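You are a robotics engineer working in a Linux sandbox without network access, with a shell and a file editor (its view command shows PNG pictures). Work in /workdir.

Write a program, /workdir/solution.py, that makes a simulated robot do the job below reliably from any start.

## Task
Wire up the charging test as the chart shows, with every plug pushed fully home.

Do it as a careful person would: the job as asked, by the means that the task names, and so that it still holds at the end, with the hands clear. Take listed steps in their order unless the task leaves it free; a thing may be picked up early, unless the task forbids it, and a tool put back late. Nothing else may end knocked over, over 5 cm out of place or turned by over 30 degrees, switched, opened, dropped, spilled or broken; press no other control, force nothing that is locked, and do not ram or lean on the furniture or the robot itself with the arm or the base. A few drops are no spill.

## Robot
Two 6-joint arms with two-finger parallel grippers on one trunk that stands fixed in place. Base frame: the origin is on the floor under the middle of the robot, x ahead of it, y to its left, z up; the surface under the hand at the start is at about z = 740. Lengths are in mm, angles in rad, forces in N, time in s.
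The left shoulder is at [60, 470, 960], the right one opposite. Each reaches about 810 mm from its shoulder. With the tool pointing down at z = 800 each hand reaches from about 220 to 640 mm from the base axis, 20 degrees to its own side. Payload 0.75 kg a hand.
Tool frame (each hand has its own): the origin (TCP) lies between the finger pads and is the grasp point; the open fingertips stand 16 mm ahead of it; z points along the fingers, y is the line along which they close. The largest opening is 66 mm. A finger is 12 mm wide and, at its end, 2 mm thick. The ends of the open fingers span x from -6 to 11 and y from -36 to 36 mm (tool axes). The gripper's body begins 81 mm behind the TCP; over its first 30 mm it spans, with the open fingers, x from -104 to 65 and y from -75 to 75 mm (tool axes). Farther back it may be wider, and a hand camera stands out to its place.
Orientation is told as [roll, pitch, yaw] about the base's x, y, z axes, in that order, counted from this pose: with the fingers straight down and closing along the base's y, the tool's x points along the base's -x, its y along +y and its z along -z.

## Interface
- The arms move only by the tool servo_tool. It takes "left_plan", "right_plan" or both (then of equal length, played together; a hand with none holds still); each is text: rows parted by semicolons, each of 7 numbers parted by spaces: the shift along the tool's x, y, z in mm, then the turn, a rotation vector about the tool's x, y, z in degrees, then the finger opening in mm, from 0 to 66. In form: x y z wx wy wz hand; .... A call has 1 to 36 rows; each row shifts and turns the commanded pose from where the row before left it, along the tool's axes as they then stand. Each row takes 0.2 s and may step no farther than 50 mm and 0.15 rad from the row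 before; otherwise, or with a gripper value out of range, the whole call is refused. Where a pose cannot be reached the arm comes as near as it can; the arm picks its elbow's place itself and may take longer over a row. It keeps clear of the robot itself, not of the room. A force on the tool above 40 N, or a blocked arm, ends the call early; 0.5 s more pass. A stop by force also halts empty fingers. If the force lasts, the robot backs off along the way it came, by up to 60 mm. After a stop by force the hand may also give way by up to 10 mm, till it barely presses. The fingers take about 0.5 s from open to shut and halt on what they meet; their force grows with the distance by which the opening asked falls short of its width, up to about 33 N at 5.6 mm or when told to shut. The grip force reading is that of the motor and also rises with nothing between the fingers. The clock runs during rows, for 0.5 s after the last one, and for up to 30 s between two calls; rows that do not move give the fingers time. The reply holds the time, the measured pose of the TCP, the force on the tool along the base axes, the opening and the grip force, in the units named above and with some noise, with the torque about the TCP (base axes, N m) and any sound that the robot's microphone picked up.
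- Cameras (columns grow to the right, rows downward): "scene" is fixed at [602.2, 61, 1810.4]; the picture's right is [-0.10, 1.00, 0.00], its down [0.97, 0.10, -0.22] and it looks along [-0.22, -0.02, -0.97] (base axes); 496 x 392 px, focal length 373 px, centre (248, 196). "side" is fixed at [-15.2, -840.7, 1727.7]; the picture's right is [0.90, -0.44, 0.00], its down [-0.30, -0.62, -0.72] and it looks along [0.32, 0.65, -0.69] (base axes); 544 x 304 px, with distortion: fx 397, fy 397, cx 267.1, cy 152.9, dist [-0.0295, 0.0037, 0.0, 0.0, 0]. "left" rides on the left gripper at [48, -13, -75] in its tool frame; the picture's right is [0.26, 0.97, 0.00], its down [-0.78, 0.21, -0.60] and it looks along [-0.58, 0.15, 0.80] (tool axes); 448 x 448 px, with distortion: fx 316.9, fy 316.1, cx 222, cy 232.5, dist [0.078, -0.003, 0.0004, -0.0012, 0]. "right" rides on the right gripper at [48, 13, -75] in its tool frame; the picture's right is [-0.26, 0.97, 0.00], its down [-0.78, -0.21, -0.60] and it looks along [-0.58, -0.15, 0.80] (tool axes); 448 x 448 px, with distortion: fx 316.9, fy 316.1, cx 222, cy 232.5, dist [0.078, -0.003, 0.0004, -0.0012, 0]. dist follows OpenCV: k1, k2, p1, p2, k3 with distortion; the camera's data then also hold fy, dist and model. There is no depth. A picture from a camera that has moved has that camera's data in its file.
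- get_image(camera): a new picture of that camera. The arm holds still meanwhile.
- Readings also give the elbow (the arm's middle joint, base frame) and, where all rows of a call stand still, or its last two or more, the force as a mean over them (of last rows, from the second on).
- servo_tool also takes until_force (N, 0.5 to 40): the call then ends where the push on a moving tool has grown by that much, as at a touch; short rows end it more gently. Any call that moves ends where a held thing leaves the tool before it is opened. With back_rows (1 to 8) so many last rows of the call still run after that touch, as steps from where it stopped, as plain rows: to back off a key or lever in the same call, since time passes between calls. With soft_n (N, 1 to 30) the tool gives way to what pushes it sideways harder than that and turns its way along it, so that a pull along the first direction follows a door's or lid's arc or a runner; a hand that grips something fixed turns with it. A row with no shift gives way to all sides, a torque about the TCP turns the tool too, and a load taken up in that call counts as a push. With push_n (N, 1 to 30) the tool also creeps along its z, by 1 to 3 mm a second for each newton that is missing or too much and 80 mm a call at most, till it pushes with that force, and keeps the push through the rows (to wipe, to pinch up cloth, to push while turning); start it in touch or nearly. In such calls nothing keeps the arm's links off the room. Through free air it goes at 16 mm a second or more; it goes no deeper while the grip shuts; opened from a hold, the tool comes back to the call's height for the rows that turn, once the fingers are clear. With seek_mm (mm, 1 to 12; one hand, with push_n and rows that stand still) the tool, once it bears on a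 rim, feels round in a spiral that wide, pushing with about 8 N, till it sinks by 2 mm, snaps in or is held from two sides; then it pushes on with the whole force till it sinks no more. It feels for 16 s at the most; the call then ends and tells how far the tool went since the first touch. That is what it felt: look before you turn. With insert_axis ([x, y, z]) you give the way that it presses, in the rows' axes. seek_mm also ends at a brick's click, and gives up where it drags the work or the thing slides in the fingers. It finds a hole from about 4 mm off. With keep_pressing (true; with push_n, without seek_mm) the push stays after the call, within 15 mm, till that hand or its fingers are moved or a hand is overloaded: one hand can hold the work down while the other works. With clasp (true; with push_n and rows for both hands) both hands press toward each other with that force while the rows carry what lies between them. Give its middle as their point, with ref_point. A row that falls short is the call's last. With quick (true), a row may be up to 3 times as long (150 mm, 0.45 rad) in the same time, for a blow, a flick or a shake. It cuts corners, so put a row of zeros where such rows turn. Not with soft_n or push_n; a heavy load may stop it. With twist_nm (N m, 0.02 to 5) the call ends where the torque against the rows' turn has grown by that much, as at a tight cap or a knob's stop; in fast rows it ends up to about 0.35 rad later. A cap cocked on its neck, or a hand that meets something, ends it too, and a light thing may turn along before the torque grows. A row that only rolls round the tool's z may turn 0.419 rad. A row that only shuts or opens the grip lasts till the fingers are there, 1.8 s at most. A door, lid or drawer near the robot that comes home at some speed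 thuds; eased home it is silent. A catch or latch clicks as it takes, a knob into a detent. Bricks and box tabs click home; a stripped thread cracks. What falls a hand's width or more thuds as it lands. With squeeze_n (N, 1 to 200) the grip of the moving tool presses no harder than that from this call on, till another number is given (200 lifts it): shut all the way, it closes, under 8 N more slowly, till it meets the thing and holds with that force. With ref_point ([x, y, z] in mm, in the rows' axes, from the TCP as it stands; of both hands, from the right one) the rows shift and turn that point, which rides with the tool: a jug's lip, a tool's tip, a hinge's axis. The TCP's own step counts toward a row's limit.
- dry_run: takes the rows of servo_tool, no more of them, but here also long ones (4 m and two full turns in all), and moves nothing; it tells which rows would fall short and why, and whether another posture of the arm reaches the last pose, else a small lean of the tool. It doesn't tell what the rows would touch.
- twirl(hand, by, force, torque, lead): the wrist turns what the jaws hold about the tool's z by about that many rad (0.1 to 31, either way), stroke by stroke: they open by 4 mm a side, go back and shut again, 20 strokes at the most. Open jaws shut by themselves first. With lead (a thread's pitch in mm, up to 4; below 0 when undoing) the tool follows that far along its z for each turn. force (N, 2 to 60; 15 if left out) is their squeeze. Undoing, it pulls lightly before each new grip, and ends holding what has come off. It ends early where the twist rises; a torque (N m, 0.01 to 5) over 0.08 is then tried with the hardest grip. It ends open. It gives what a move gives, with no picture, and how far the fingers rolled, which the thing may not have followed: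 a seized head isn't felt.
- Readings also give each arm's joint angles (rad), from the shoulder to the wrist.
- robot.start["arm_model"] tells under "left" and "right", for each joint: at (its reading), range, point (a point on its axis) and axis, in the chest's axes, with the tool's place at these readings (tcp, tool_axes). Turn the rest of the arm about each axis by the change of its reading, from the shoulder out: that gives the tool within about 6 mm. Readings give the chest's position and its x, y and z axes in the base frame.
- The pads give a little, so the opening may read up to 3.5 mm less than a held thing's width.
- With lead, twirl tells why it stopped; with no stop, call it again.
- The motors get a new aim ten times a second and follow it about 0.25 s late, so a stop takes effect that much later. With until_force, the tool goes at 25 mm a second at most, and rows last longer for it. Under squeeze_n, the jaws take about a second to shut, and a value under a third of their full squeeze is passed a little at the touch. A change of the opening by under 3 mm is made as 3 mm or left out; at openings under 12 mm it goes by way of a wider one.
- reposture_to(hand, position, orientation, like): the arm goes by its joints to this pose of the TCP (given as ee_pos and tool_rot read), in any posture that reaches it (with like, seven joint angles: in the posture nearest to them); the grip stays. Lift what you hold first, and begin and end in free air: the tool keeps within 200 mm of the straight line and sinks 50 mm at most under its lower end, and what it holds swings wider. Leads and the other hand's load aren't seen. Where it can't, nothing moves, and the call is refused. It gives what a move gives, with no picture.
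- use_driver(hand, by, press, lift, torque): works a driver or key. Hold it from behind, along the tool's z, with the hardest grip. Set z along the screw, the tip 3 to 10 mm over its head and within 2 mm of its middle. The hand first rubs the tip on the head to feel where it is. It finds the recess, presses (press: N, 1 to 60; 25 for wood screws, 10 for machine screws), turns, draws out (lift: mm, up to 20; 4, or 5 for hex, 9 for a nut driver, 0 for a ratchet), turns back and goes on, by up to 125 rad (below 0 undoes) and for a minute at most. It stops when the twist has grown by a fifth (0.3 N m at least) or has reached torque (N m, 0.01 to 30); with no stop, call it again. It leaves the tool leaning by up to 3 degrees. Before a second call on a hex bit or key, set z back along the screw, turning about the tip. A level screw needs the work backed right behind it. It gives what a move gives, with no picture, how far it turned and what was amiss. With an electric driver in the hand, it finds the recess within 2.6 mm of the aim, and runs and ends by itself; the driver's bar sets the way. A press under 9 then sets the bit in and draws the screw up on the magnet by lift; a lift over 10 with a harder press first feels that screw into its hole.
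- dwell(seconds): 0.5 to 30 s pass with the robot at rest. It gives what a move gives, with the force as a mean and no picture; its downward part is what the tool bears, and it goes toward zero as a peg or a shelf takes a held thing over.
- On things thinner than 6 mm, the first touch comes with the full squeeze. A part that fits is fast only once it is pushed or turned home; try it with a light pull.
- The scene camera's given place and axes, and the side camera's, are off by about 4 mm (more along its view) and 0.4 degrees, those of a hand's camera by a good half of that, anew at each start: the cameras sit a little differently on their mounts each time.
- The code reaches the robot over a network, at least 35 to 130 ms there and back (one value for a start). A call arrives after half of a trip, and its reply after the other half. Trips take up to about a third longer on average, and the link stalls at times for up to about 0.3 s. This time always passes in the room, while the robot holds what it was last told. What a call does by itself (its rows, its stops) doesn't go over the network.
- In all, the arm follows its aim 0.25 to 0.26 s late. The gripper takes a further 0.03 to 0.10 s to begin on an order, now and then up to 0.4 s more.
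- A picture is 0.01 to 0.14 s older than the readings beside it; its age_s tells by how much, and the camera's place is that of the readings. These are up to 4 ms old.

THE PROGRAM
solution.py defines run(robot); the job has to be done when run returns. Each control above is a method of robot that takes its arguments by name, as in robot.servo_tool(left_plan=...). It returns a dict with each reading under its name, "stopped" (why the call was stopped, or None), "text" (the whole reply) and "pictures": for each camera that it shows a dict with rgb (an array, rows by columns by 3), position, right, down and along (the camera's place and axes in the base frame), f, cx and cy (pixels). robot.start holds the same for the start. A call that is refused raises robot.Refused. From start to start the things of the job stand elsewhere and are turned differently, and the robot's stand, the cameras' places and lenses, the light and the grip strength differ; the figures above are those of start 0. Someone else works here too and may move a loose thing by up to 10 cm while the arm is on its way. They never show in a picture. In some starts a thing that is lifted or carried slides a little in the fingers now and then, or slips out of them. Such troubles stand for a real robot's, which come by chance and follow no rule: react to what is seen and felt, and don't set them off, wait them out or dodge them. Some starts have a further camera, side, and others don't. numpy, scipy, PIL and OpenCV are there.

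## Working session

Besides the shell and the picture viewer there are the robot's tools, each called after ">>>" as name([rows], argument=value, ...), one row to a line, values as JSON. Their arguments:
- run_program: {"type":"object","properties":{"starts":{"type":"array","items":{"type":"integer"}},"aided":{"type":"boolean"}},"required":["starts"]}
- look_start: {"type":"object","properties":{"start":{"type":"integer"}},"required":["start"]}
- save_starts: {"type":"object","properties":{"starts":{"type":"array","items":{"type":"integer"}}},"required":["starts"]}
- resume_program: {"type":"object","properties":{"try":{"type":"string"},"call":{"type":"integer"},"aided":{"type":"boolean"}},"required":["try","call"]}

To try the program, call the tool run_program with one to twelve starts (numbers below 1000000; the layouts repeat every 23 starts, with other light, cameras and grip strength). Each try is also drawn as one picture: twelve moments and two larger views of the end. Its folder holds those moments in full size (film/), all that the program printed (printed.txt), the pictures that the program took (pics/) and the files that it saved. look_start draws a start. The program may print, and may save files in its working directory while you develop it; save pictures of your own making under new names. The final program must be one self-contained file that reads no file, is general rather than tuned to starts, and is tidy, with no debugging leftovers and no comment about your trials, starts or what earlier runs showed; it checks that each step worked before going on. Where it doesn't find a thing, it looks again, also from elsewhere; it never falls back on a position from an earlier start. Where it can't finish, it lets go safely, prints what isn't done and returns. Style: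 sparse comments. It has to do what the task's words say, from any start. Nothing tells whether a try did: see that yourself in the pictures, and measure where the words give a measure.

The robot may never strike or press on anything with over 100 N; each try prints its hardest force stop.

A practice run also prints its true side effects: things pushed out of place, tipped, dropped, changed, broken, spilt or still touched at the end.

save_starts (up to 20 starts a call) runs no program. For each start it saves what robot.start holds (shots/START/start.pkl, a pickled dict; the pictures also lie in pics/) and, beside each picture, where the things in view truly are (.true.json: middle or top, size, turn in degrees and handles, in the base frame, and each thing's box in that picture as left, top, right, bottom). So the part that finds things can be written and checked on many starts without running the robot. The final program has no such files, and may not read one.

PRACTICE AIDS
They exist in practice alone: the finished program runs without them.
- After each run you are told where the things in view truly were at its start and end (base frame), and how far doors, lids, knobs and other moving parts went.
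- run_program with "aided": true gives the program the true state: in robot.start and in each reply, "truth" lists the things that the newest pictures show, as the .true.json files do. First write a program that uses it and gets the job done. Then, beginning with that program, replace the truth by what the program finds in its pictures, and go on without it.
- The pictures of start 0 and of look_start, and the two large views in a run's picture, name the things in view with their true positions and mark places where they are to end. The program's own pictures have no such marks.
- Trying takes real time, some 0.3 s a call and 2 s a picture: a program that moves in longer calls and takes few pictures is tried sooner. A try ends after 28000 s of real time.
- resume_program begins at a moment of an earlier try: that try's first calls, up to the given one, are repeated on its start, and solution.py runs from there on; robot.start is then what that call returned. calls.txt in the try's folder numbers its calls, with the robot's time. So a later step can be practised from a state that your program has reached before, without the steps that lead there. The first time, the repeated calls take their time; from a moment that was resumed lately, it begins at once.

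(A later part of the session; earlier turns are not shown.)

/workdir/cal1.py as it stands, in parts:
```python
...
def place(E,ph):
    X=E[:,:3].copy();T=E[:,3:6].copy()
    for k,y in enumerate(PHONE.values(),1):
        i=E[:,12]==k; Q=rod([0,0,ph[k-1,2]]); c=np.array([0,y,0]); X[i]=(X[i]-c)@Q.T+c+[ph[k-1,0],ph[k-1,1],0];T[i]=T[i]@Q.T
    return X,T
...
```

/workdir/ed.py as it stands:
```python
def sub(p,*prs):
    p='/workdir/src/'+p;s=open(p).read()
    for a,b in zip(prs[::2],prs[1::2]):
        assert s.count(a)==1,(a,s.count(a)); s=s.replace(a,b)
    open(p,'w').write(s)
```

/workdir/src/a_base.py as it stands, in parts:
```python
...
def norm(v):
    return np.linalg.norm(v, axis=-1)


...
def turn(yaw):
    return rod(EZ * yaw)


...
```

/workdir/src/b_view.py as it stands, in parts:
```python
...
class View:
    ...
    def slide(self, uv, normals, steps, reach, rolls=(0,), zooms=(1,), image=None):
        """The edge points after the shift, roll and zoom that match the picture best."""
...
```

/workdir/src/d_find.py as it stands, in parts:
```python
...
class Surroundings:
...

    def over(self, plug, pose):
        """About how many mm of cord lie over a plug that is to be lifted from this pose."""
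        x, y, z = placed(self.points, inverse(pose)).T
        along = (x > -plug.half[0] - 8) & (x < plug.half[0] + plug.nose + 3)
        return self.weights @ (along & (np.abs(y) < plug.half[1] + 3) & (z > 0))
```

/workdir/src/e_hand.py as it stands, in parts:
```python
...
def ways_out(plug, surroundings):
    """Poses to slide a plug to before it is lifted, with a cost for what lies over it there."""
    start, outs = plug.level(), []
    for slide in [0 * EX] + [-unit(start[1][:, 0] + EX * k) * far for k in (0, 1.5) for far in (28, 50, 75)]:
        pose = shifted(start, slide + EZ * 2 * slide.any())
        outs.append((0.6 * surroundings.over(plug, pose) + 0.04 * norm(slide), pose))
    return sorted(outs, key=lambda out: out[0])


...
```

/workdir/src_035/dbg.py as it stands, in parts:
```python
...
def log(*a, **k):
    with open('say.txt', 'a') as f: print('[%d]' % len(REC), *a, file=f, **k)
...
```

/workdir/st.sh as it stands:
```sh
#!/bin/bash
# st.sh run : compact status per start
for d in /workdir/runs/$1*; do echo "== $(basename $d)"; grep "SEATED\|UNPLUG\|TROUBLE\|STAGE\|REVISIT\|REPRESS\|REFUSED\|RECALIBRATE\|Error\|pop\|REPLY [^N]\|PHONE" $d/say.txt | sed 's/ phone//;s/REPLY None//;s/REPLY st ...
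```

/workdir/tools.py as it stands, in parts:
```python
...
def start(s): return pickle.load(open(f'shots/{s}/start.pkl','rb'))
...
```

```bash
cd /workdir; ./st.sh 036; cat sh.sh; grep -n "=====\|STAGE\|pick \|CAUGHT\|REPLY\|TROUBLE\|lead \|option\|plan\|single" runs/036_start1301/say.txt | cut -c1-250 | sed -n 28,120p
```

```text
== 036_start1300
[65] +METER OUT [104] +YELLOW [163] +HUB 3 [202] +METER IN [260] +HUB IN [295] +SUPPLY OUT [352] +GREEN [392] +HUB 1 [446] STOP [449] +HUB 2 [499] +RED 
taps 11
== 036_start1301
[62] +HUB IN [95] +SUPPLY OUT [152] +YELLOW [190] +METER OUT [276] +HUB 1 [316] +GREEN [380] +HUB 3 [384] STAGE [399] TROUBLE the lead is caught [405]  ['heard: pop'] [423] REVISIT HUB IN [426] REPRESS HUB IN 0 [438] STOP [441] REPRESS HUB IN 1 [452] STOP [455] REPRESS HUB IN 2 [465]  ['heard: pop'] [478] REVISIT SUPPLY OUT [480] TROUBLE the plug is not in SUPPLY OUT [497] UNPLUG HUB 3 [508]  ['heard: pop'] [549] +HUB 3 [623] +METER IN [640] UNPLUG HUB IN [652]  ['heard: pop'] [683] +HUB IN [730] +SUPPLY OUT [785] +HUB 2 [823] +RED 
taps 21
== 036_start1303
[68] +METER OUT [104] +YELLOW [162] +HUB IN [199] +SUPPLY OUT [251] STOP [254] +HUB 3 [293] +METER IN [349] +HUB 1 [392] +GREEN [446] +RED [481] +HUB 2 
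taps 10
== 036_start1306
[68] +SUPPLY OUT [103] +HUB IN [172] +METER IN [212] +HUB 3 [270] +METER OUT [309] +YELLOW [368] +HUB 1 [404] +GREEN [462] +RED [504] +HUB 2 
taps 11
== 036_start1308
[65] +HUB IN [102] +SUPPLY OUT [156] +METER OUT [194] +YELLOW [252] +METER IN [287] +HUB 3 [338] +GREEN [375] +HUB 1 [429] +HUB 2 [481] +RED 
taps 11
== 036_start1309
[63] STOP [66] REPRESS METER OUT 0 [79] +METER OUT [118] +YELLOW [175] +METER IN [214] +HUB 3 [270] +GREEN [305] +HUB 1 [365] +RED [402] +HUB 2 [460] +HUB IN [498] +SUPPLY OUT 
taps 10
== 036_start1310
[70] +HUB IN [109] +SUPPLY OUT [171] REPRESS METER OUT 0 [187] +METER OUT [227] +YELLOW [284] +HUB 3 [325] +METER IN [383] +HUB 1 [424] +GREEN [480] +HUB 2 [519] +RED 
taps 10
== 036_start1321
[66] +HUB IN [101] +SUPPLY OUT [160] +METER IN [223] +HUB 3 [284] +YELLOW [325] REPRESS METER OUT 0 [343] +METER OUT [399] +GREEN [437] +HUB 1 [454] STAGE [549] +RED [595] +HUB 2 
taps 14
#!/bin/bash
# sh.sh run start from to
awk -v a=$3 -v b=$4 -F'[][]' '$2+0>=a && $2+0<=b' runs/$1*_start$2/say.txt | sed 's/np.float64//g;s/array//g;s/  */ /g;s/\[ /[/g' | grep -v "${5:-candidate}" | cut -c1-${W:-170}
113:[110]    option direct HUB 3 [-71.83  30.88   4.24] 6.0
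114:[110]    option direct METER IN [-89.6  -70.77   3.85] 6.0
115:[110]    option direct METER OUT [-71.83  30.88   4.24] 6.0
116:[110]    option direct YELLOW phone [-89.6  -70.77   3.85] 6.0
117:[110]    option direct HUB 3 [-125.45  261.38    4.12] 6.0
118:[110]    option direct METER IN [-121.93  157.19    3.87] 6.0
119:[110] ===== YELLOW phone [ -19.39 -318.02   35.8 ] 0.0 cost 6.0 (array([-103.6 , -241.17,    4.5 ]), 31) [array([ -82.44, -296.27,  377.5 ]), array([ -63.75, -235.99,  377.5 ]), array([ -50.39, -318.02,   40.  ])]
120:[110] pick right narrow [ -80.5  -409.69    3.71] 29 (48, 0, -2, 7, 0) mess 0.0 cost 1.6 out [0. 0. 0.] [-0.57 -0.21  2.81 -1.64 -0.74  0.74]
133:[148] REPLY None ['heard: snap']
141:[158]   lead (array([-128., -226.]), 33, np.float64(0.85)) ('YELLOW phone', 0, 1.0) cost -32 margin 107
142:[158]   lead (array([-72.,  32.]), -10, np.float64(0.89)) (array([-90., -70.]), -6, np.float64(0.89)) cost 28 margin 47
143:[158]    option direct 5.7
144:[158] ===== METER OUT [ -21.   -237.85   36.  ] 0.0 cost 5.7 None [array([-127.93, -225.56,  150.  ]), array([ -52.  , -237.85,  150.  ])]
145:[158] pick right wide [-127.93 -225.56    4.26] 33 (15, 0, -2, 7, 0) mess 0.0 cost 5.7 out [0. 0. 0.] [ 0.71 -0.12  2.41 -0.07  0.57  0.17]
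159:[186] REPLY None ['heard: snap']
179:[205]   lead (array([-42., 397.]), -1, np.float64(0.94)) (array([-49., 293.]), -2, np.float64(0.93)) cost 4 margin 71
180:[205]   lead (array([-125.,  262.]), 0, np.float64(0.85)) (array([-122.,  157.]), 1, np.float64(0.81)) cost 12 margin 63
181:[205]   lead (array([-72.,  31.]), -13, np.float64(0.93)) (array([-90., -71.]), -9, np.float64(0.94)) cost 7 margin 68
182:[205] plan [(1.3, 30, 'HUB 3'), (4.4, 261, 'HUB 1'), (5.0, 261, 'HUB 3'), (5.1, 396, 'HUB 1')]
183:[205]    option direct HUB 3 [-71.8   30.94   4.24] 7.1
184:[205]    option direct METER IN [-89.67 -70.67   3.83] 7.1
185:[205]    option direct HUB 1 [-125.49  261.5     4.11] 7.1
186:[205]    option direct GREEN phone [-121.79  157.19    3.85] 7.0
187:[205]    option direct HUB 3 [-125.49  261.5     4.11] 7.0
188:[205]    option direct METER IN [-121.79  157.19    3.85] 7.0
189:[205]    option direct HUB 1 [-42.33 396.77   4.05] 6.4
190:[205]    option direct GREEN phone [-49.25 293.16   3.72] 6.4
191:[205] ===== HUB 1 [-21.  80.  36.] 0.0 cost 6.4 (array([-132.,    3.,    4.]), -44) [array([-89.  , 293.16, 377.5 ]), array([-91. , -20. , 377.5]), array([-52.,  80.,  40.])]
192:[205] pick left wide [-42.33 396.77   4.05] -1 (40, 0, -2, 7, 0) mess 0.0 cost 0.0 out [0. 0. 0.] [ 0.61 -0.13  2.62  1.73 -0.41 -1.25]
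234:[272] REPLY None ['heard: snap']
254:[285]   lead ('HUB 1', 0, 1.0) (array([-150.,  -15.]), -43, np.float64(0.96)) cost -38 margin 84
255:[285]   lead (array([-126.,  262.]), 0, np.float64(0.85)) (array([-122.,  157.]), 1, np.float64(0.8)) cost 60 margin 15
256:[285]   lead (array([-72.,  31.]), -11, np.float64(0.95)) (array([-90., -71.]), -9, np.float64(0.93)) cost 8 margin 67
257:[285]    option direct 3.1
258:[285] ===== GREEN phone [-19.51 163.22  35.8 ] -0.0 cost 3.1 None [array([-149.6 ,  -14.78,  150.  ]), array([-50.51, 163.22, 150.  ])]
259:[285] pick left narrow [-149.6   -14.78    3.91] -43 (15, 0, -2, 7, 0) mess 0.0 cost 3.1 out [0. 0. 0.] [ 1.22  0.67  1.22 -0.1   1.    0.5 ]
273:[312] REPLY None ['heard: snap']
297:[331]   lead (array([-126.,  262.]), 0, np.float64(0.86)) (array([-122.,  157.]), 0, np.float64(0.62)) cost 17 margin 58
298:[331]   lead (array([-72.,  31.]), -12, np.float64(0.95)) (array([-90., -71.]), -9, np.float64(0.94)) cost 8 margin 67
299:[331] plan [(0.3, 31, 'HUB 3'), (3.7, 261, 'HUB 2'), (4.2, 261, 'HUB 3'), (6.6, 31, 'HUB 2')]
300:[331]    option direct HUB 3 [-71.87  31.14   4.19] 7.2
301:[331]    option direct METER IN [-89.63 -70.71   3.85] 7.2
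302:[331]    option direct HUB 2 [-125.67  261.66    4.14] 7.2
303:[331]    option direct RED phone [-122.06  157.01    3.91] 7.2
304:[331]    option direct HUB 3 [-125.67  261.66    4.14] 7.2
305:[331]    option direct METER IN [-122.06  157.01    3.91] 7.2
306:[331]    option direct HUB 2 [-71.87  31.14   4.19] 7.2
307:[331]    option direct RED phone [-89.63 -70.71   3.85] 7.2
308:[331] ===== HUB 3 [-21.     0.05  36.  ] 0.0 cost 7.2 (array([-132.  ,  -25.95,    4.  ]), -54) [array([-75.  , -70.71, 355.  ]), array([-77.  , -39.95, 355.  ]), array([-52.  ,   0.05,  40.  ])]
309:[331] pick right wide [-71.87  31.14   4.19] -12 (40, 0, -2, 7, 0) mess 0.0 cost 0.0 out [0. 0. 0.] [ 1.29  0.68  1.32 -0.77  1.18  1.81]
329:[376] REPLY None ['heard: snap']
347:[384]   lead ('HUB 3', 0, 1.0) (array([-120.,  -72.]), -24, np.float64(0.79)) cost -24 margin 50
348:[384]   single narrow [-122.  157.] 0.74
349:[384]    option direct 46.8
350:[384] STAGE METER IN [-100.   -180.      3.87] -0.6 cost 11.8 None [array([-165.96,  -51.77,  150.  ]), array([-100.  , -180.  ,  149.33])]
351:[384] pick right narrow [-120.41  -72.38    3.87] -24 (24, 1, 5, 7, 0) mess 0.5 cost 6.1 out [-45.55  20.61   2.  ] [ 0.72  0.5   1.55  0.39  1.27 -2.15]
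357:[399] CAUGHT [-160.71  -51.81  115.04] [ 16.2   1.  -14.8]
358:[399] TROUBLE the lead is caught
360:[405] REPLY None ['heard: pop']
379:[438] REPLY stopped in row 3 (right hand): the arm was blocked; the commanded pose is now the measured one ['stopped in row 3 (right hand): the arm was blocked; the commanded pose is now the measured one']
389:[452] REPLY stopped in row 3 (right hand): the arm was blocked; the commanded pose is now the measured one ['stopped in row 3 (right hand): the arm was blocked; the commanded pose is now the measured one']
395:[465] REPLY None ['heard: pop']
403:[474] REPLY None ['heard: snap']
412:[480] TROUBLE the plug is not in SUPPLY OUT
431:[497]   lead ('HUB 3', 0, 1.0) (array([-151.,  -54.]), -44, np.float64(0.66)) cost -23 margin 98
432:[497]   lead (array([-126.,  262.]), 1, np.float64(0.84)) (array([-122.,  157.]), 1, np.float64(0.6)) cost 25 margin 50
433:[497]    option direct None
434:[497] ===== HUB 3 [-21.     0.05  36.  ] 0.0 cost 19.1 (array([-105.  , -136.45,    4.  ]), -31) [array([-95.94, -53.88, 355.  ]), array([ -47.  , -169.95,  355.  ]), array([-52.  ,   0.05,  40.  ])]
438:[508] REPLY None ['heard: pop']
454:[545] REPLY None ['heard: snap']
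476:[566]   lead ('HUB 3', 0, 1.0) (array([ -90., -181.]), -44, np.float64(0.88)) cost -21 margin 96
477:[566]   lead (array([-126.,  262.]), 1, np.float64(0.84)) (array([-122.,  157.]), 0, np.float64(0.6)) cost 27 margin 48
478:[566]    option direct 0.0
479:[566] ===== METER IN [ -19.5 -197.8   36. ] 0.0 cost 0.0 None [array([ -89.94, -180.68,  150.  ]), array([ -50.5 , -197.8 ,  142.81])]
480:[566] pick right narrow [ -89.94 -180.68    3.89] -44 (40, 0, -2, 7, 0) mess 0.0 cost 0.0 out [0. 0. 0.] [ 1.14  0.36  1.9  -0.7   1.22  2.26]
514:[619] REPLY None ['heard: snap']
544:[640]   single round HUB IN 1.0
545:[640] ===== HUB IN [-21.  -39.9  36. ] 0.0 cost 25.9 (array([-132. , -176.4,    5.5]), -44) [array([-98.16, -64.5 , 355.  ]), array([ -77. , -209.9,  355. ]), array([-52. , -39.9,  40. ])]
549:[652] REPLY None ['heard: pop']
557:[679] REPLY None ['heard: snap']
586:[700]   lead ('HUB IN', 0, 1.0) (array([-136., -167.]), -49, np.float64(0.71)) cost -46 margin 121
587:[700]    option direct 1.3
588:[700] ===== SUPPLY OUT [ -21.   -119.85   36.  ] 0.0 cost 1.3 None [array([-135.93, -167.48,  150.  ]), array([ -52.  , -119.85,  150.  ])]
589:[700] pick right round [-135.93 -167.48    5.39] -49 (24, 0, -2, 7, 0) mess 0.0 cost 1.3 out [0. 0. 0.] [ 1.1   0.25  1.96 -0.43  1.11  2.18]
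605:[726] REPLY None ['heard: snap']
629:[747]   lead (array([-126.,  262.]), 1, np.float64(0.84)) (array([-122.,  157.]), 1, np.float64(0.6)) cost 26 margin 49
630:[747] plan [(0.1, 261, 'HUB 2')]
631:[747]    option direct HUB 2 [-125.8   261.67    4.21] 6.5
632:[747]    option direct RED phone [-122.21  156.86    3.93] 6.5
633:[747] ===== HUB 2 [-21.  40.  36.] 0.0 cost 6.5 (array([-132.,   14.,    4.]), -54) [array([-93.08, 139.02, 377.5 ]), array([-95.08, -17.83, 377.5 ]), array([-52.,  40.,  40.])]
634:[747] pick left wide [-125.8   261.67    4.21] 1 (15, 0, -2, 7, 0) mess 0.0 cost 2.0 out [0. 0. 0.] [ 0.95  0.06  2.19 -0.28  0.73  1.15]
647:[781] REPLY None ['heard: snap']
658:[790]   lead ('HUB 2', 0, 1.0) (array([-148.,  -24.]), -43, np.float64(0.82)) cost -23 margin 98
```

```bash
cd /workdir; ls runs/036_start1301/ | grep -E "s_0(3[3-9]|4[0-9])"; W=200 ./sh.sh 036 1301 384 480 "candidate\|gap"; python3 - <<'EOF'
import cv2, numpy as np, glob
fs=sorted(glob.glob('runs/036_start1301/s_0331_survey.jpg')+glob.glob('runs/036_start1301/s_0384_survey.jpg')+glob.glob('runs/036_start1301/s_0497_survey.jpg'))
ims=[cv2.resize(cv2.imread(f)[:300,280:860],None,fx=1.6,fy=1.6) for f in fs]
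cv2.imwrite('v/a.jpg',np.vstack(ims))
EOF
```

```text
s_0331_survey.jpg
s_0333_above.jpg
s_0339_at.jpg
s_0341_hand.jpg
s_0357_hand.jpg
s_0359_hand.jpg
s_0369_hand.jpg
s_0380_after.jpg
s_0384_survey.jpg
s_0386_above.jpg
s_0393_at.jpg
s_0395_hand.jpg
s_0426_after.jpg
s_0431_at.jpg
s_0441_after.jpg
s_0445_at.jpg
s_0455_after.jpg
s_0463_at.jpg
s_0466_hand.jpg
s_0478_after.jpg
s_0480_after.jpg
s_0497_survey.jpg
[384] absorb right n 712 blur 1.0 share 0.63
[384] lead ('HUB 3', 0, 1.0) (([-120., -72.]), -24, (0.79)) cost -24 margin 50
[384] single narrow [-122. 157.] 0.74
[384] option direct 46.8
[384] STAGE METER IN [-100. -180. 3.87] -0.6 cost 11.8 None [([-165.96, -51.77, 150. ]), ([-100. , -180. , 149.33])]
[384] pick right narrow [-120.41 -72.38 3.87] -24 (24, 1, 5, 7, 0) mess 0.5 cost 6.1 out [-45.55 20.61 2. ] [0.72 0.5 1.55 0.39 1.27 -2.15]
[386] above 0.69 True [-2.49 1. -0.01 0.57 0.33 -0.57]
[393] at miss 1.3 share 0.72 [-0.29 -0.01 0.13 0.07 0.16 0.11] [0.38 0.92 0.9 0.05 0.07 0.22] [-4.2 -3. 2.2]
[394] width 12.0 13.0
[395] hand 0.37 [0.17 0.36 0.16 -0.47 0.23 0.09] w 12.0
[395] turned 0.79 [-0.91 0.87 1.1 -4.24 -6.41 -0.54]
[399] CAUGHT [-160.71 -51.81 115.04] [16.2 1. -14.8]
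[399] TROUBLE the lead is caught
[404] stations 1782 [('right', ([-160, 0, 200])), ('left', ([-100, 280, 200])), ('right', ([-100, -320, 200])), ('right', ([-100, -200, 200])), ('left', ([-280, 80, 200])), ('left', ([-220, 360, 200])
[405] REPLY None ['heard: pop']
[406] absorb right n 181 blur 1.5 share 0.38
[412] absorb right n 620 blur 1.1 share 0.70
[417] absorb left n 86 blur 1.6 share 0.38
[419] absorb left n 558 blur 1.2 share 0.65
[423] REVISIT HUB IN
[426] REPRESS HUB IN 0
[431] at miss 0.9 share 0.96 [-0.39 0.16 0.16 -0.14 0.45 1.45] [-0.12 -0.33 -0.79 0.04 0.13 0.04] [-2.2 -3.3 2.6]
[432] width 9.9 11.0
[434] press 10 [12.94 -0.7 -0.21] [-12.3 -4.7 3.3]
[435] press 15 [13.18 -0.66 -0.39] [-17.3 -1.6 2.5]
[436] press 19 [13.36 -0.71 -0.53] [-25.9 -8.1 4.8]
[437] press 23 [13.36 -0.94 -0.63] [-28.7 -5.5 3.3]
[438] REPLY stopped in row 3 (right hand): the arm was blocked; the commanded pose is now the measured one ['stopped in row 3 (right hand): the arm was blocked; the commanded pose is now the measured 
[438] press 27 [13.11 0.04 -0.51] [0.5 2.4 0.4]
[441] REPRESS HUB IN 1
[445] at miss 1.4 share 0.88 [-0.89 -0.1 0.83 0.11 -0.02 0.56] [-0.21 1.17 0.75 0.06 -0.09 0.23] [-2.8 -3.7 2.8]
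[446] width 10.1 11.0
[448] press 10 [11.72 -0.4 -0.61] [-15.8 -7.9 4.8]
[449] press 15 [11.81 -0.59 -0.71] [-21.9 -7.2 4.5]
[450] press 19 [11.86 -0.71 -0.79] [-22.3 -3.2 4.9]
[451] press 23 [11.95 -0.84 -0.78] [-28.4 -8.2 3.9]
[452] REPLY stopped in row 3 (right hand): the arm was blocked; the commanded pose is now the measured one ['stopped in row 3 (right hand): the arm was blocked; the commanded pose is now the measured 
[452] press 27 [11.62 -0.06 -0.13] [0.9 1.4 -0.7]
[455] REPRESS HUB IN 2
[463] at miss 0.9 share 0.90 [-0.9 0.48 0.53 -0.38 -0.57 0.03] [0.21 0.09 -0.84 -0.02 -0.09 0.26] [0.7 0.7 3.1]
[464] width 9.9 11.0
[465] REPLY None ['heard: pop']
[466] hand 1.00 [0.17 0.04 0.36 -0.23 -0.52 0.72] w 9.9
[469] lined [-3.73 -0.49 -0.48]
[470] touch 2 [1.71 0.75 -0.37] [-3.8 -5.2 3.1]
[471] touch 4.5 [2.32 0.81 -0.46] [-5.8 -7.2 3.9]
[471] tap aim [0. -0.85 0.4 ]
[472] press 10 [5.52 -0.29 -0.21] [-12.3 -5.1 2.9]
[473] press 15 [7.06 -0.43 -0.12] [-17.1 -4.7 1.1]
[474] REPLY None ['heard: snap']
[474] press 19 [11.15 -0.67 -0.24] [-18.4 -1.6 1. ]
[478] REVISIT SUPPLY OUT
[480] TROUBLE the plug is not in SUPPLY OUT
[480] stations 1684 [('left', ([-100, 160, 275])), ('left', ([-220, 360, 275])), ('right', ([-160, -280, 275])), ('right', ([-100, -120, 275])), ('right', ([-100, -40, 275])), ('right', ([-220, -360, 
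```

View /workdir/v/a.jpg

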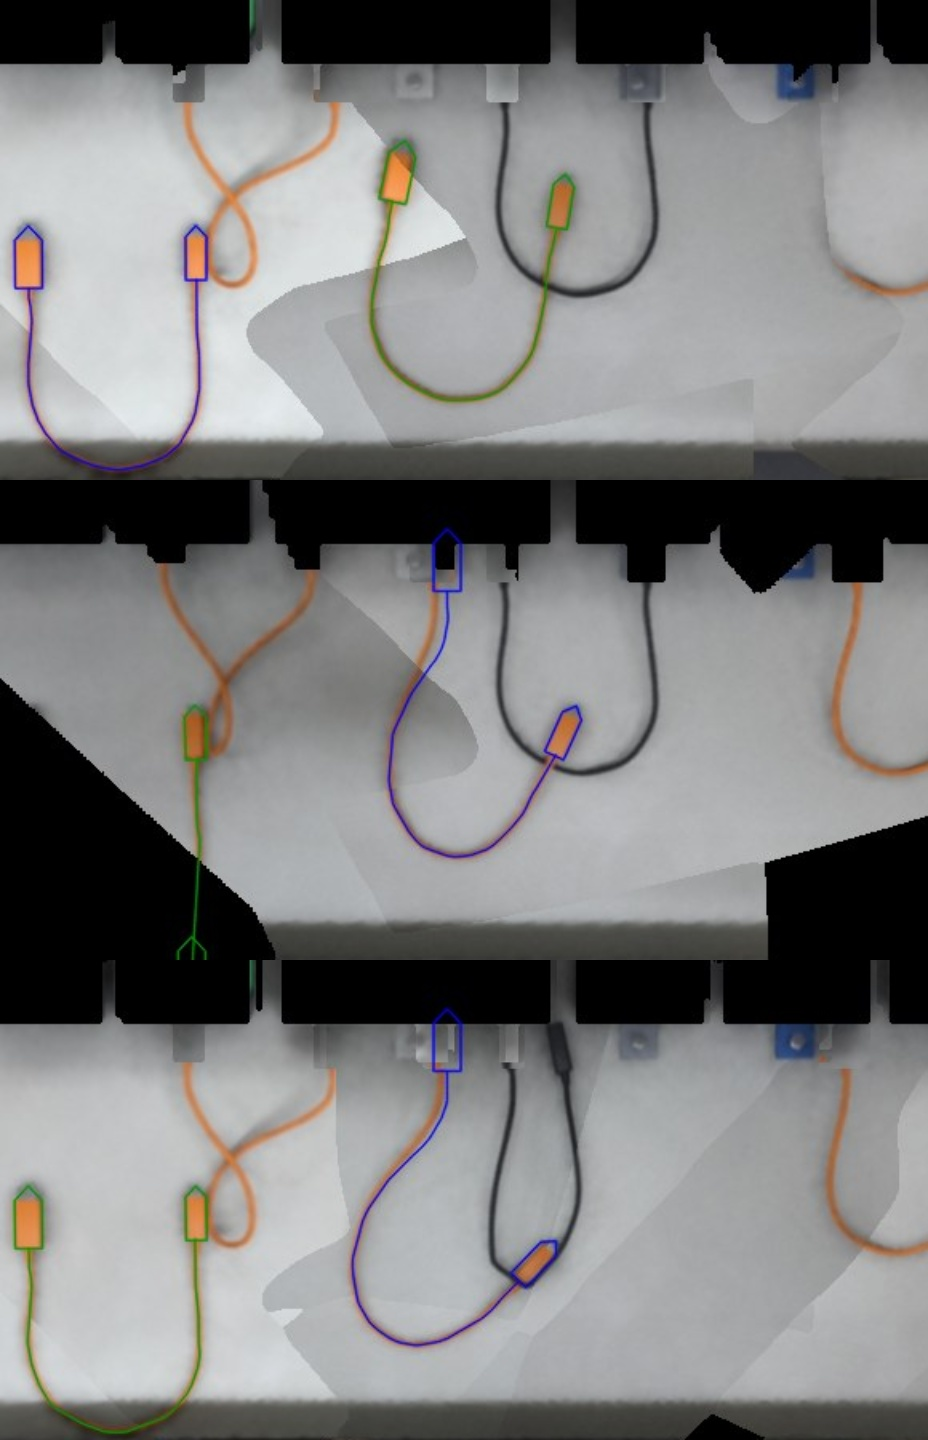

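```bash
cd /workdir; python3 - <<'EOF'
import cv2, numpy as np, glob, pickle
L=pickle.load(open('runs/036_start1301/log.pkl','rb'))
for i in range(384,408):
    r=L[i]; print(i, r['tool'], np.round(r.get('right_ee_pos',[])), np.round(r.get('right_contact_force',[])), r.get('right_width'), r['stopped'], [l for l in r['text'].split('\n') if l.startswith('heard')])
ims=[cv2.resize(cv2.imread('runs/036_start1301/'+f),(520,520)) for f in ('s_0386_above.jpg','s_0393_at.jpg','s_0395_hand.jpg')]
cv2.imwrite('v/a.jpg',np.hstack(ims))
EOF
```

```text
384 get_image [] [] None None []
385 servo_tool [ 335. -130.  789.] [-2.  0.  2.] 26.9 None []
386 get_image [] [] None None []
387 servo_tool [ 323. -123.  769.] [0. 1. 2.] 26.9 None []
388 servo_tool [ 324. -122.  768.] [-2. -2.  1.] 26.9 None []
389 servo_tool [ 326. -122.  770.] [ 0. -0. -4.] 26.9 None []
390 servo_tool [ 321. -120.  762.] [1. 0. 2.] 26.9 None []
391 servo_tool [ 320. -120.  759.] [1. 1. 2.] 26.9 None []
392 servo_tool [ 321. -119.  758.] [-4. -3.  2.] 26.9 None []
393 get_image [] [] None None []
394 servo_tool [ 322. -120.  758.] [-4. -4.  3.] 12.0 None []
395 get_image [] [] None None []
396 servo_tool [ 291. -101.  816.] [ 9. -0. -7.] 12.0 None []
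397 servo_tool [ 296. -104.  833.] [ 8.  1. -8.] 12.0 None []
398 servo_tool [ 297. -106.  847.] [ 11.  -0. -10.] 11.7 None []
399 servo_tool [ 302. -110.  860.] [ 16.   1. -15.] 11.7 None []
400 servo_tool [ 284. -102.  820.] [10. -2.  0.] 12.0 None []
401 servo_tool [281. -98. 775.] [12. -2.  3.] 12.0 None []
402 servo_tool [281. -97. 765.] [12. -5.  5.] 11.7 None []
403 servo_tool [282. -97. 765.] [11. -6.  4.] 15.6 None []
404 servo_tool [283. -95. 800.] [ 6. -1. -4.] 15.6 None []
405 servo_tool [258. -39. 939.] [ -3. -10.  -1.] 66.0 None ['heard: pop']
406 get_image [] [] None None []
407 servo_tool [ 274. -164.  942.] [4. 7. 1.] 66.0 None []
```

View /workdir/v/a.jpg

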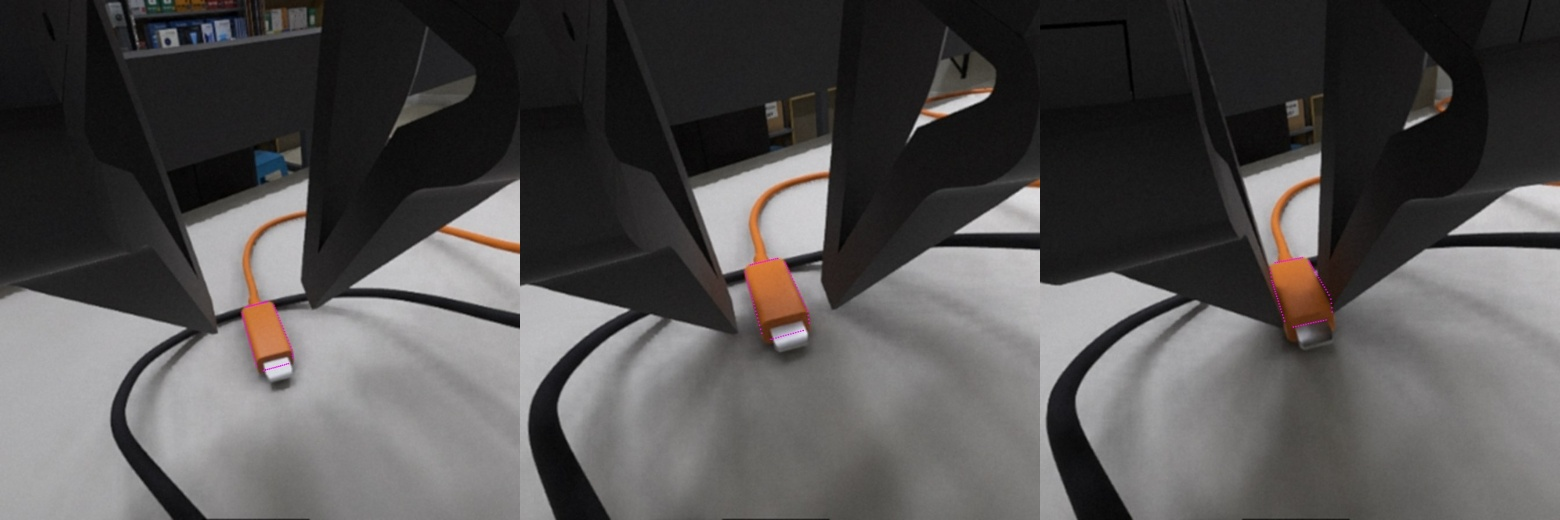

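```bash
cd /workdir; cat > /tmp/e2.py <<'EOF'
from ed import sub
sub('d_find.py',
'''    def over(self, plug, pose):
''','''    def swept(self, place, slide):
        """About how many mm of cord the fingers would drag along as they slide a plug from a place."""
        x, y, _ = ((self.points - place) @ turn(math.atan2(slide[1], slide[0]))).T
        return self.weights @ ((x > 9) & (x < norm(slide) + 6) & (np.abs(y) < 11))

    def over(self, plug, pose):
''')
sub('e_hand.py',
'''        outs.append((0.6 * surroundings.over(plug, pose) + 0.04 * norm(slide), pose))
''','''        cord = surroundings.over(plug, pose) + surroundings.swept(start[0], slide)
        outs.append((0.6 * cord + 0.04 * norm(slide), pose))
''',
'''with a cost for what lies over it there."""''','''with a cost for what lies in the way and over it there."""''')
EOF
PYTHONPATH=. python3 /tmp/e2.py; ./mk.sh a_ b_ c_ d_ e_ f_; cat q6.py; grep -h "^\[[0-9]*\] pick" runs/03[4-6]*/say.txt | grep -v "out \[0. 0. 0.\]" | cut -c1-150; grep -H "^\[[0-9]*\] pick" runs/03[0-6]*/say.txt | grep -v "out \[0. 0. 0.\]" | cut -c1-40
```

```text
from off import *
import sys
ims=[]
for spec in sys.argv[1:]:
    run,*calls=spec.split(':');R=Rep(run)
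    for i in map(int,calls):
        quiet();job=job_at(R,i);t0=time.time()
        S.log=lambda *a,**k:print('   ',*a) if not str(a[0]).startswith(('   cand','  lead')) else None
        print(run,i,sorted(job.cell.seated))
        if os.environ.get('F'):
            for l in S.CHART: job.failures[l]=int(os.environ['F'])
        try:
            m=job.choose();way=m.way;plug=way.grasp.plug
            print('    PICK',m.socket,m.home,'%.1f'%m.cost,way.arm.name,plug.kind,plug.pose[0],way.grasp.how,'mess %.1f cost %.1f'%(way.grasp.mess,way.cost),'out',way.out[0]-plug.pose[0],'goal',way.goal[0],round(S.heading(way.goal[1]),1),m.landing and (m.landing.plug.pose[0],round(np.degrees(S.heading(m.landing.plug.pose[1])))),[p[0].round() for p in m.via])
            im=job.survey.im.copy();f=lambda P:((np.array(P)[:,:2]-S.Layer.CORNER)[:,::-1]).astype(np.int32)
            cv2.polylines(im,[f([plug.pose[0],*[p[0] for p in m.via],way.goal[0]])],False,(0,0,255),1)
            if m.landing: mark(im,m.landing.plug)
            im=np.ascontiguousarray(im[::-1,::-1][10:350,90:1030]);im=cv2.resize(im,None,fx=.8,fy=.8,interpolation=cv2.INTER_AREA);cv2.putText(im,'%s %d'%(run[-7:],i),(3,16),0,.55,(0,0,255),2);ims.append(im)
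        except S.Trouble as t: print('    TROUBLE',t)
        print('    time %.1f'%(time.time()-t0))
if ims: sheet(ims,2,'v/a.jpg')
[590] pick left narrow [-166.6   -58.62    3.63] -60 (32, 0, -8, 7, 0) mess 2.8 cost 6.8 out [-25.73  11.05   2.  ] [ 1.16  0.63  1.37 -0.11  0.62  0.
[212] pick left wide [-75.2   36.54   4.18] -3 (40, 0, -2, 7, 0) mess 0.0 cost 3.1 out [-27.96   1.42   2.  ] [ 1.05  0.63  1.43 -0.81  0.87  1.49]
[384] pick right narrow [-120.41  -72.38    3.87] -24 (24, 1, 5, 7, 0) mess 0.5 cost 6.1 out [-45.55  20.61   2.  ] [ 0.72  0.5   1.55  0.39  1.27 -2.
[256] pick right wide [-193.67 -136.26    4.11] 83 (40, 0, -8, 7, 0) mess 0.0 cost 2.0 out [-23.91 -14.57   2.  ] [ 0.43  0.09  2.33  1.1   0.64 -1.95
[118] pick right narrow [-141.65   96.09    3.81] -8 (40, 0, -2, 7, 0) mess 0.0 cost 1.1 out [-27.75   3.77   2.  ] [ 1.22  0.71  1.27 -0.72  1.11  1.
runs/030_start12/say.txt:[404] pick left
runs/030_start40/say.txt:[228] pick righ
runs/031_start31/say.txt:[597] pick left
runs/031_start34/say.txt:[214] pick righ
runs/031_start34/say.txt:[597] pick righ
runs/031_start59/say.txt:[263] pick righ
runs/034_start954/say.txt:[590] pick lef
runs/035_start1104/say.txt:[212] pick le
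runs/036_start1301/say.txt:[384] pick ri
runs/036_start1308/say.txt:[256] pick ri
runs/036_start1321/say.txt:[118] pick ri
```

```bash
cd /workdir; timeout 550 python3 q6.py 036_start1301:384 036_start1308:256 036_start1321:118 035_start1104:212 034_start954:590 031_start34:214 2>&1 | grep -v "option\|plan\|absorb\|single" | cut -c1-220
```

```text
036_start1301 384 ['GREEN phone', 'HUB 1', 'HUB 3', 'HUB IN', 'METER OUT', 'SUPPLY OUT', 'YELLOW phone']
    PICK METER IN False 15.3 right narrow [-120.41  -72.38    3.87] (40, 1, 0, 5.5, 21) mess 0.0 cost 9.7 out [0. 0. 0.] goal [ -80.   -180.      3.87] -0.6 None [array([-120.,  -72.,  115.]), array([ -80., -180.,   89.]
    time 6.1
036_start1308 256 ['HUB IN', 'METER IN', 'METER OUT', 'SUPPLY OUT', 'YELLOW phone']
    PICK HUB 3 True 2.0 right wide [-193.67 -136.26    4.11] (40, 0, -8, 7, 0) mess 0.0 cost 2.0 out [-23.91 -14.57   2.  ] goal [-21.     0.05  36.  ] 0.0 None [array([-218., -151.,  147.]), array([-52.,   0., 143.])]
    time 3.4
036_start1321 118 ['HUB IN', 'SUPPLY OUT']
    PICK METER IN True 2.1 right narrow [-141.65   96.09    3.81] (40, 0, -2, 7, 0) mess 0.0 cost 1.1 out [-27.96   1.51   2.  ] goal [ -19.5 -197.8   36. ] 0.0 (array([-184.5, -120.8,    4.5]), 69) [array([-93., 213., 3
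    time 7.7
035_start1104 212 ['HUB IN', 'METER OUT', 'SUPPLY OUT', 'YELLOW phone']
    PICK HUB 3 True 4.9 left wide [-75.19  36.53   4.18] (40, 0, -2, 7, 0) mess 0.0 cost 3.1 out [-27.99   0.57   2.  ] goal [-21.     0.05  36.  ] 0.0 (array([-213. , -106.7,    4. ]), -81) [array([-93., -87., 378.]), a
    time 5.8
034_start954 590 ['GREEN phone', 'HUB 1', 'HUB 2', 'HUB 3', 'HUB IN', 'METER IN', 'METER OUT', 'SUPPLY OUT', 'YELLOW phone']
    PICK RED phone True 6.8 left narrow [-166.6   -58.62    3.63] (32, 0, -8, 7, 0) mess 2.8 cost 6.8 out [-25.73  11.05   2.  ] goal [-19.47 255.09  35.8 ] 0.0 None [array([-192.,  -48.,  150.]), array([-50., 255., 102.
    time 4.4
031_start34 214 ['HUB IN', 'METER OUT', 'SUPPLY OUT', 'YELLOW phone']
    PICK HUB 1 True 4.5 left wide [-92.38 176.76   4.06] (40, 0, -2, 7, 0) mess 0.0 cost 0.0 out [0. 0. 0.] goal [-21.  80.  36.] 0.0 (array([-186.  ,  -26.75,    4.  ]), -69) [array([-93.,  55., 378.]), array([-155.,  -
    time 8.4
```

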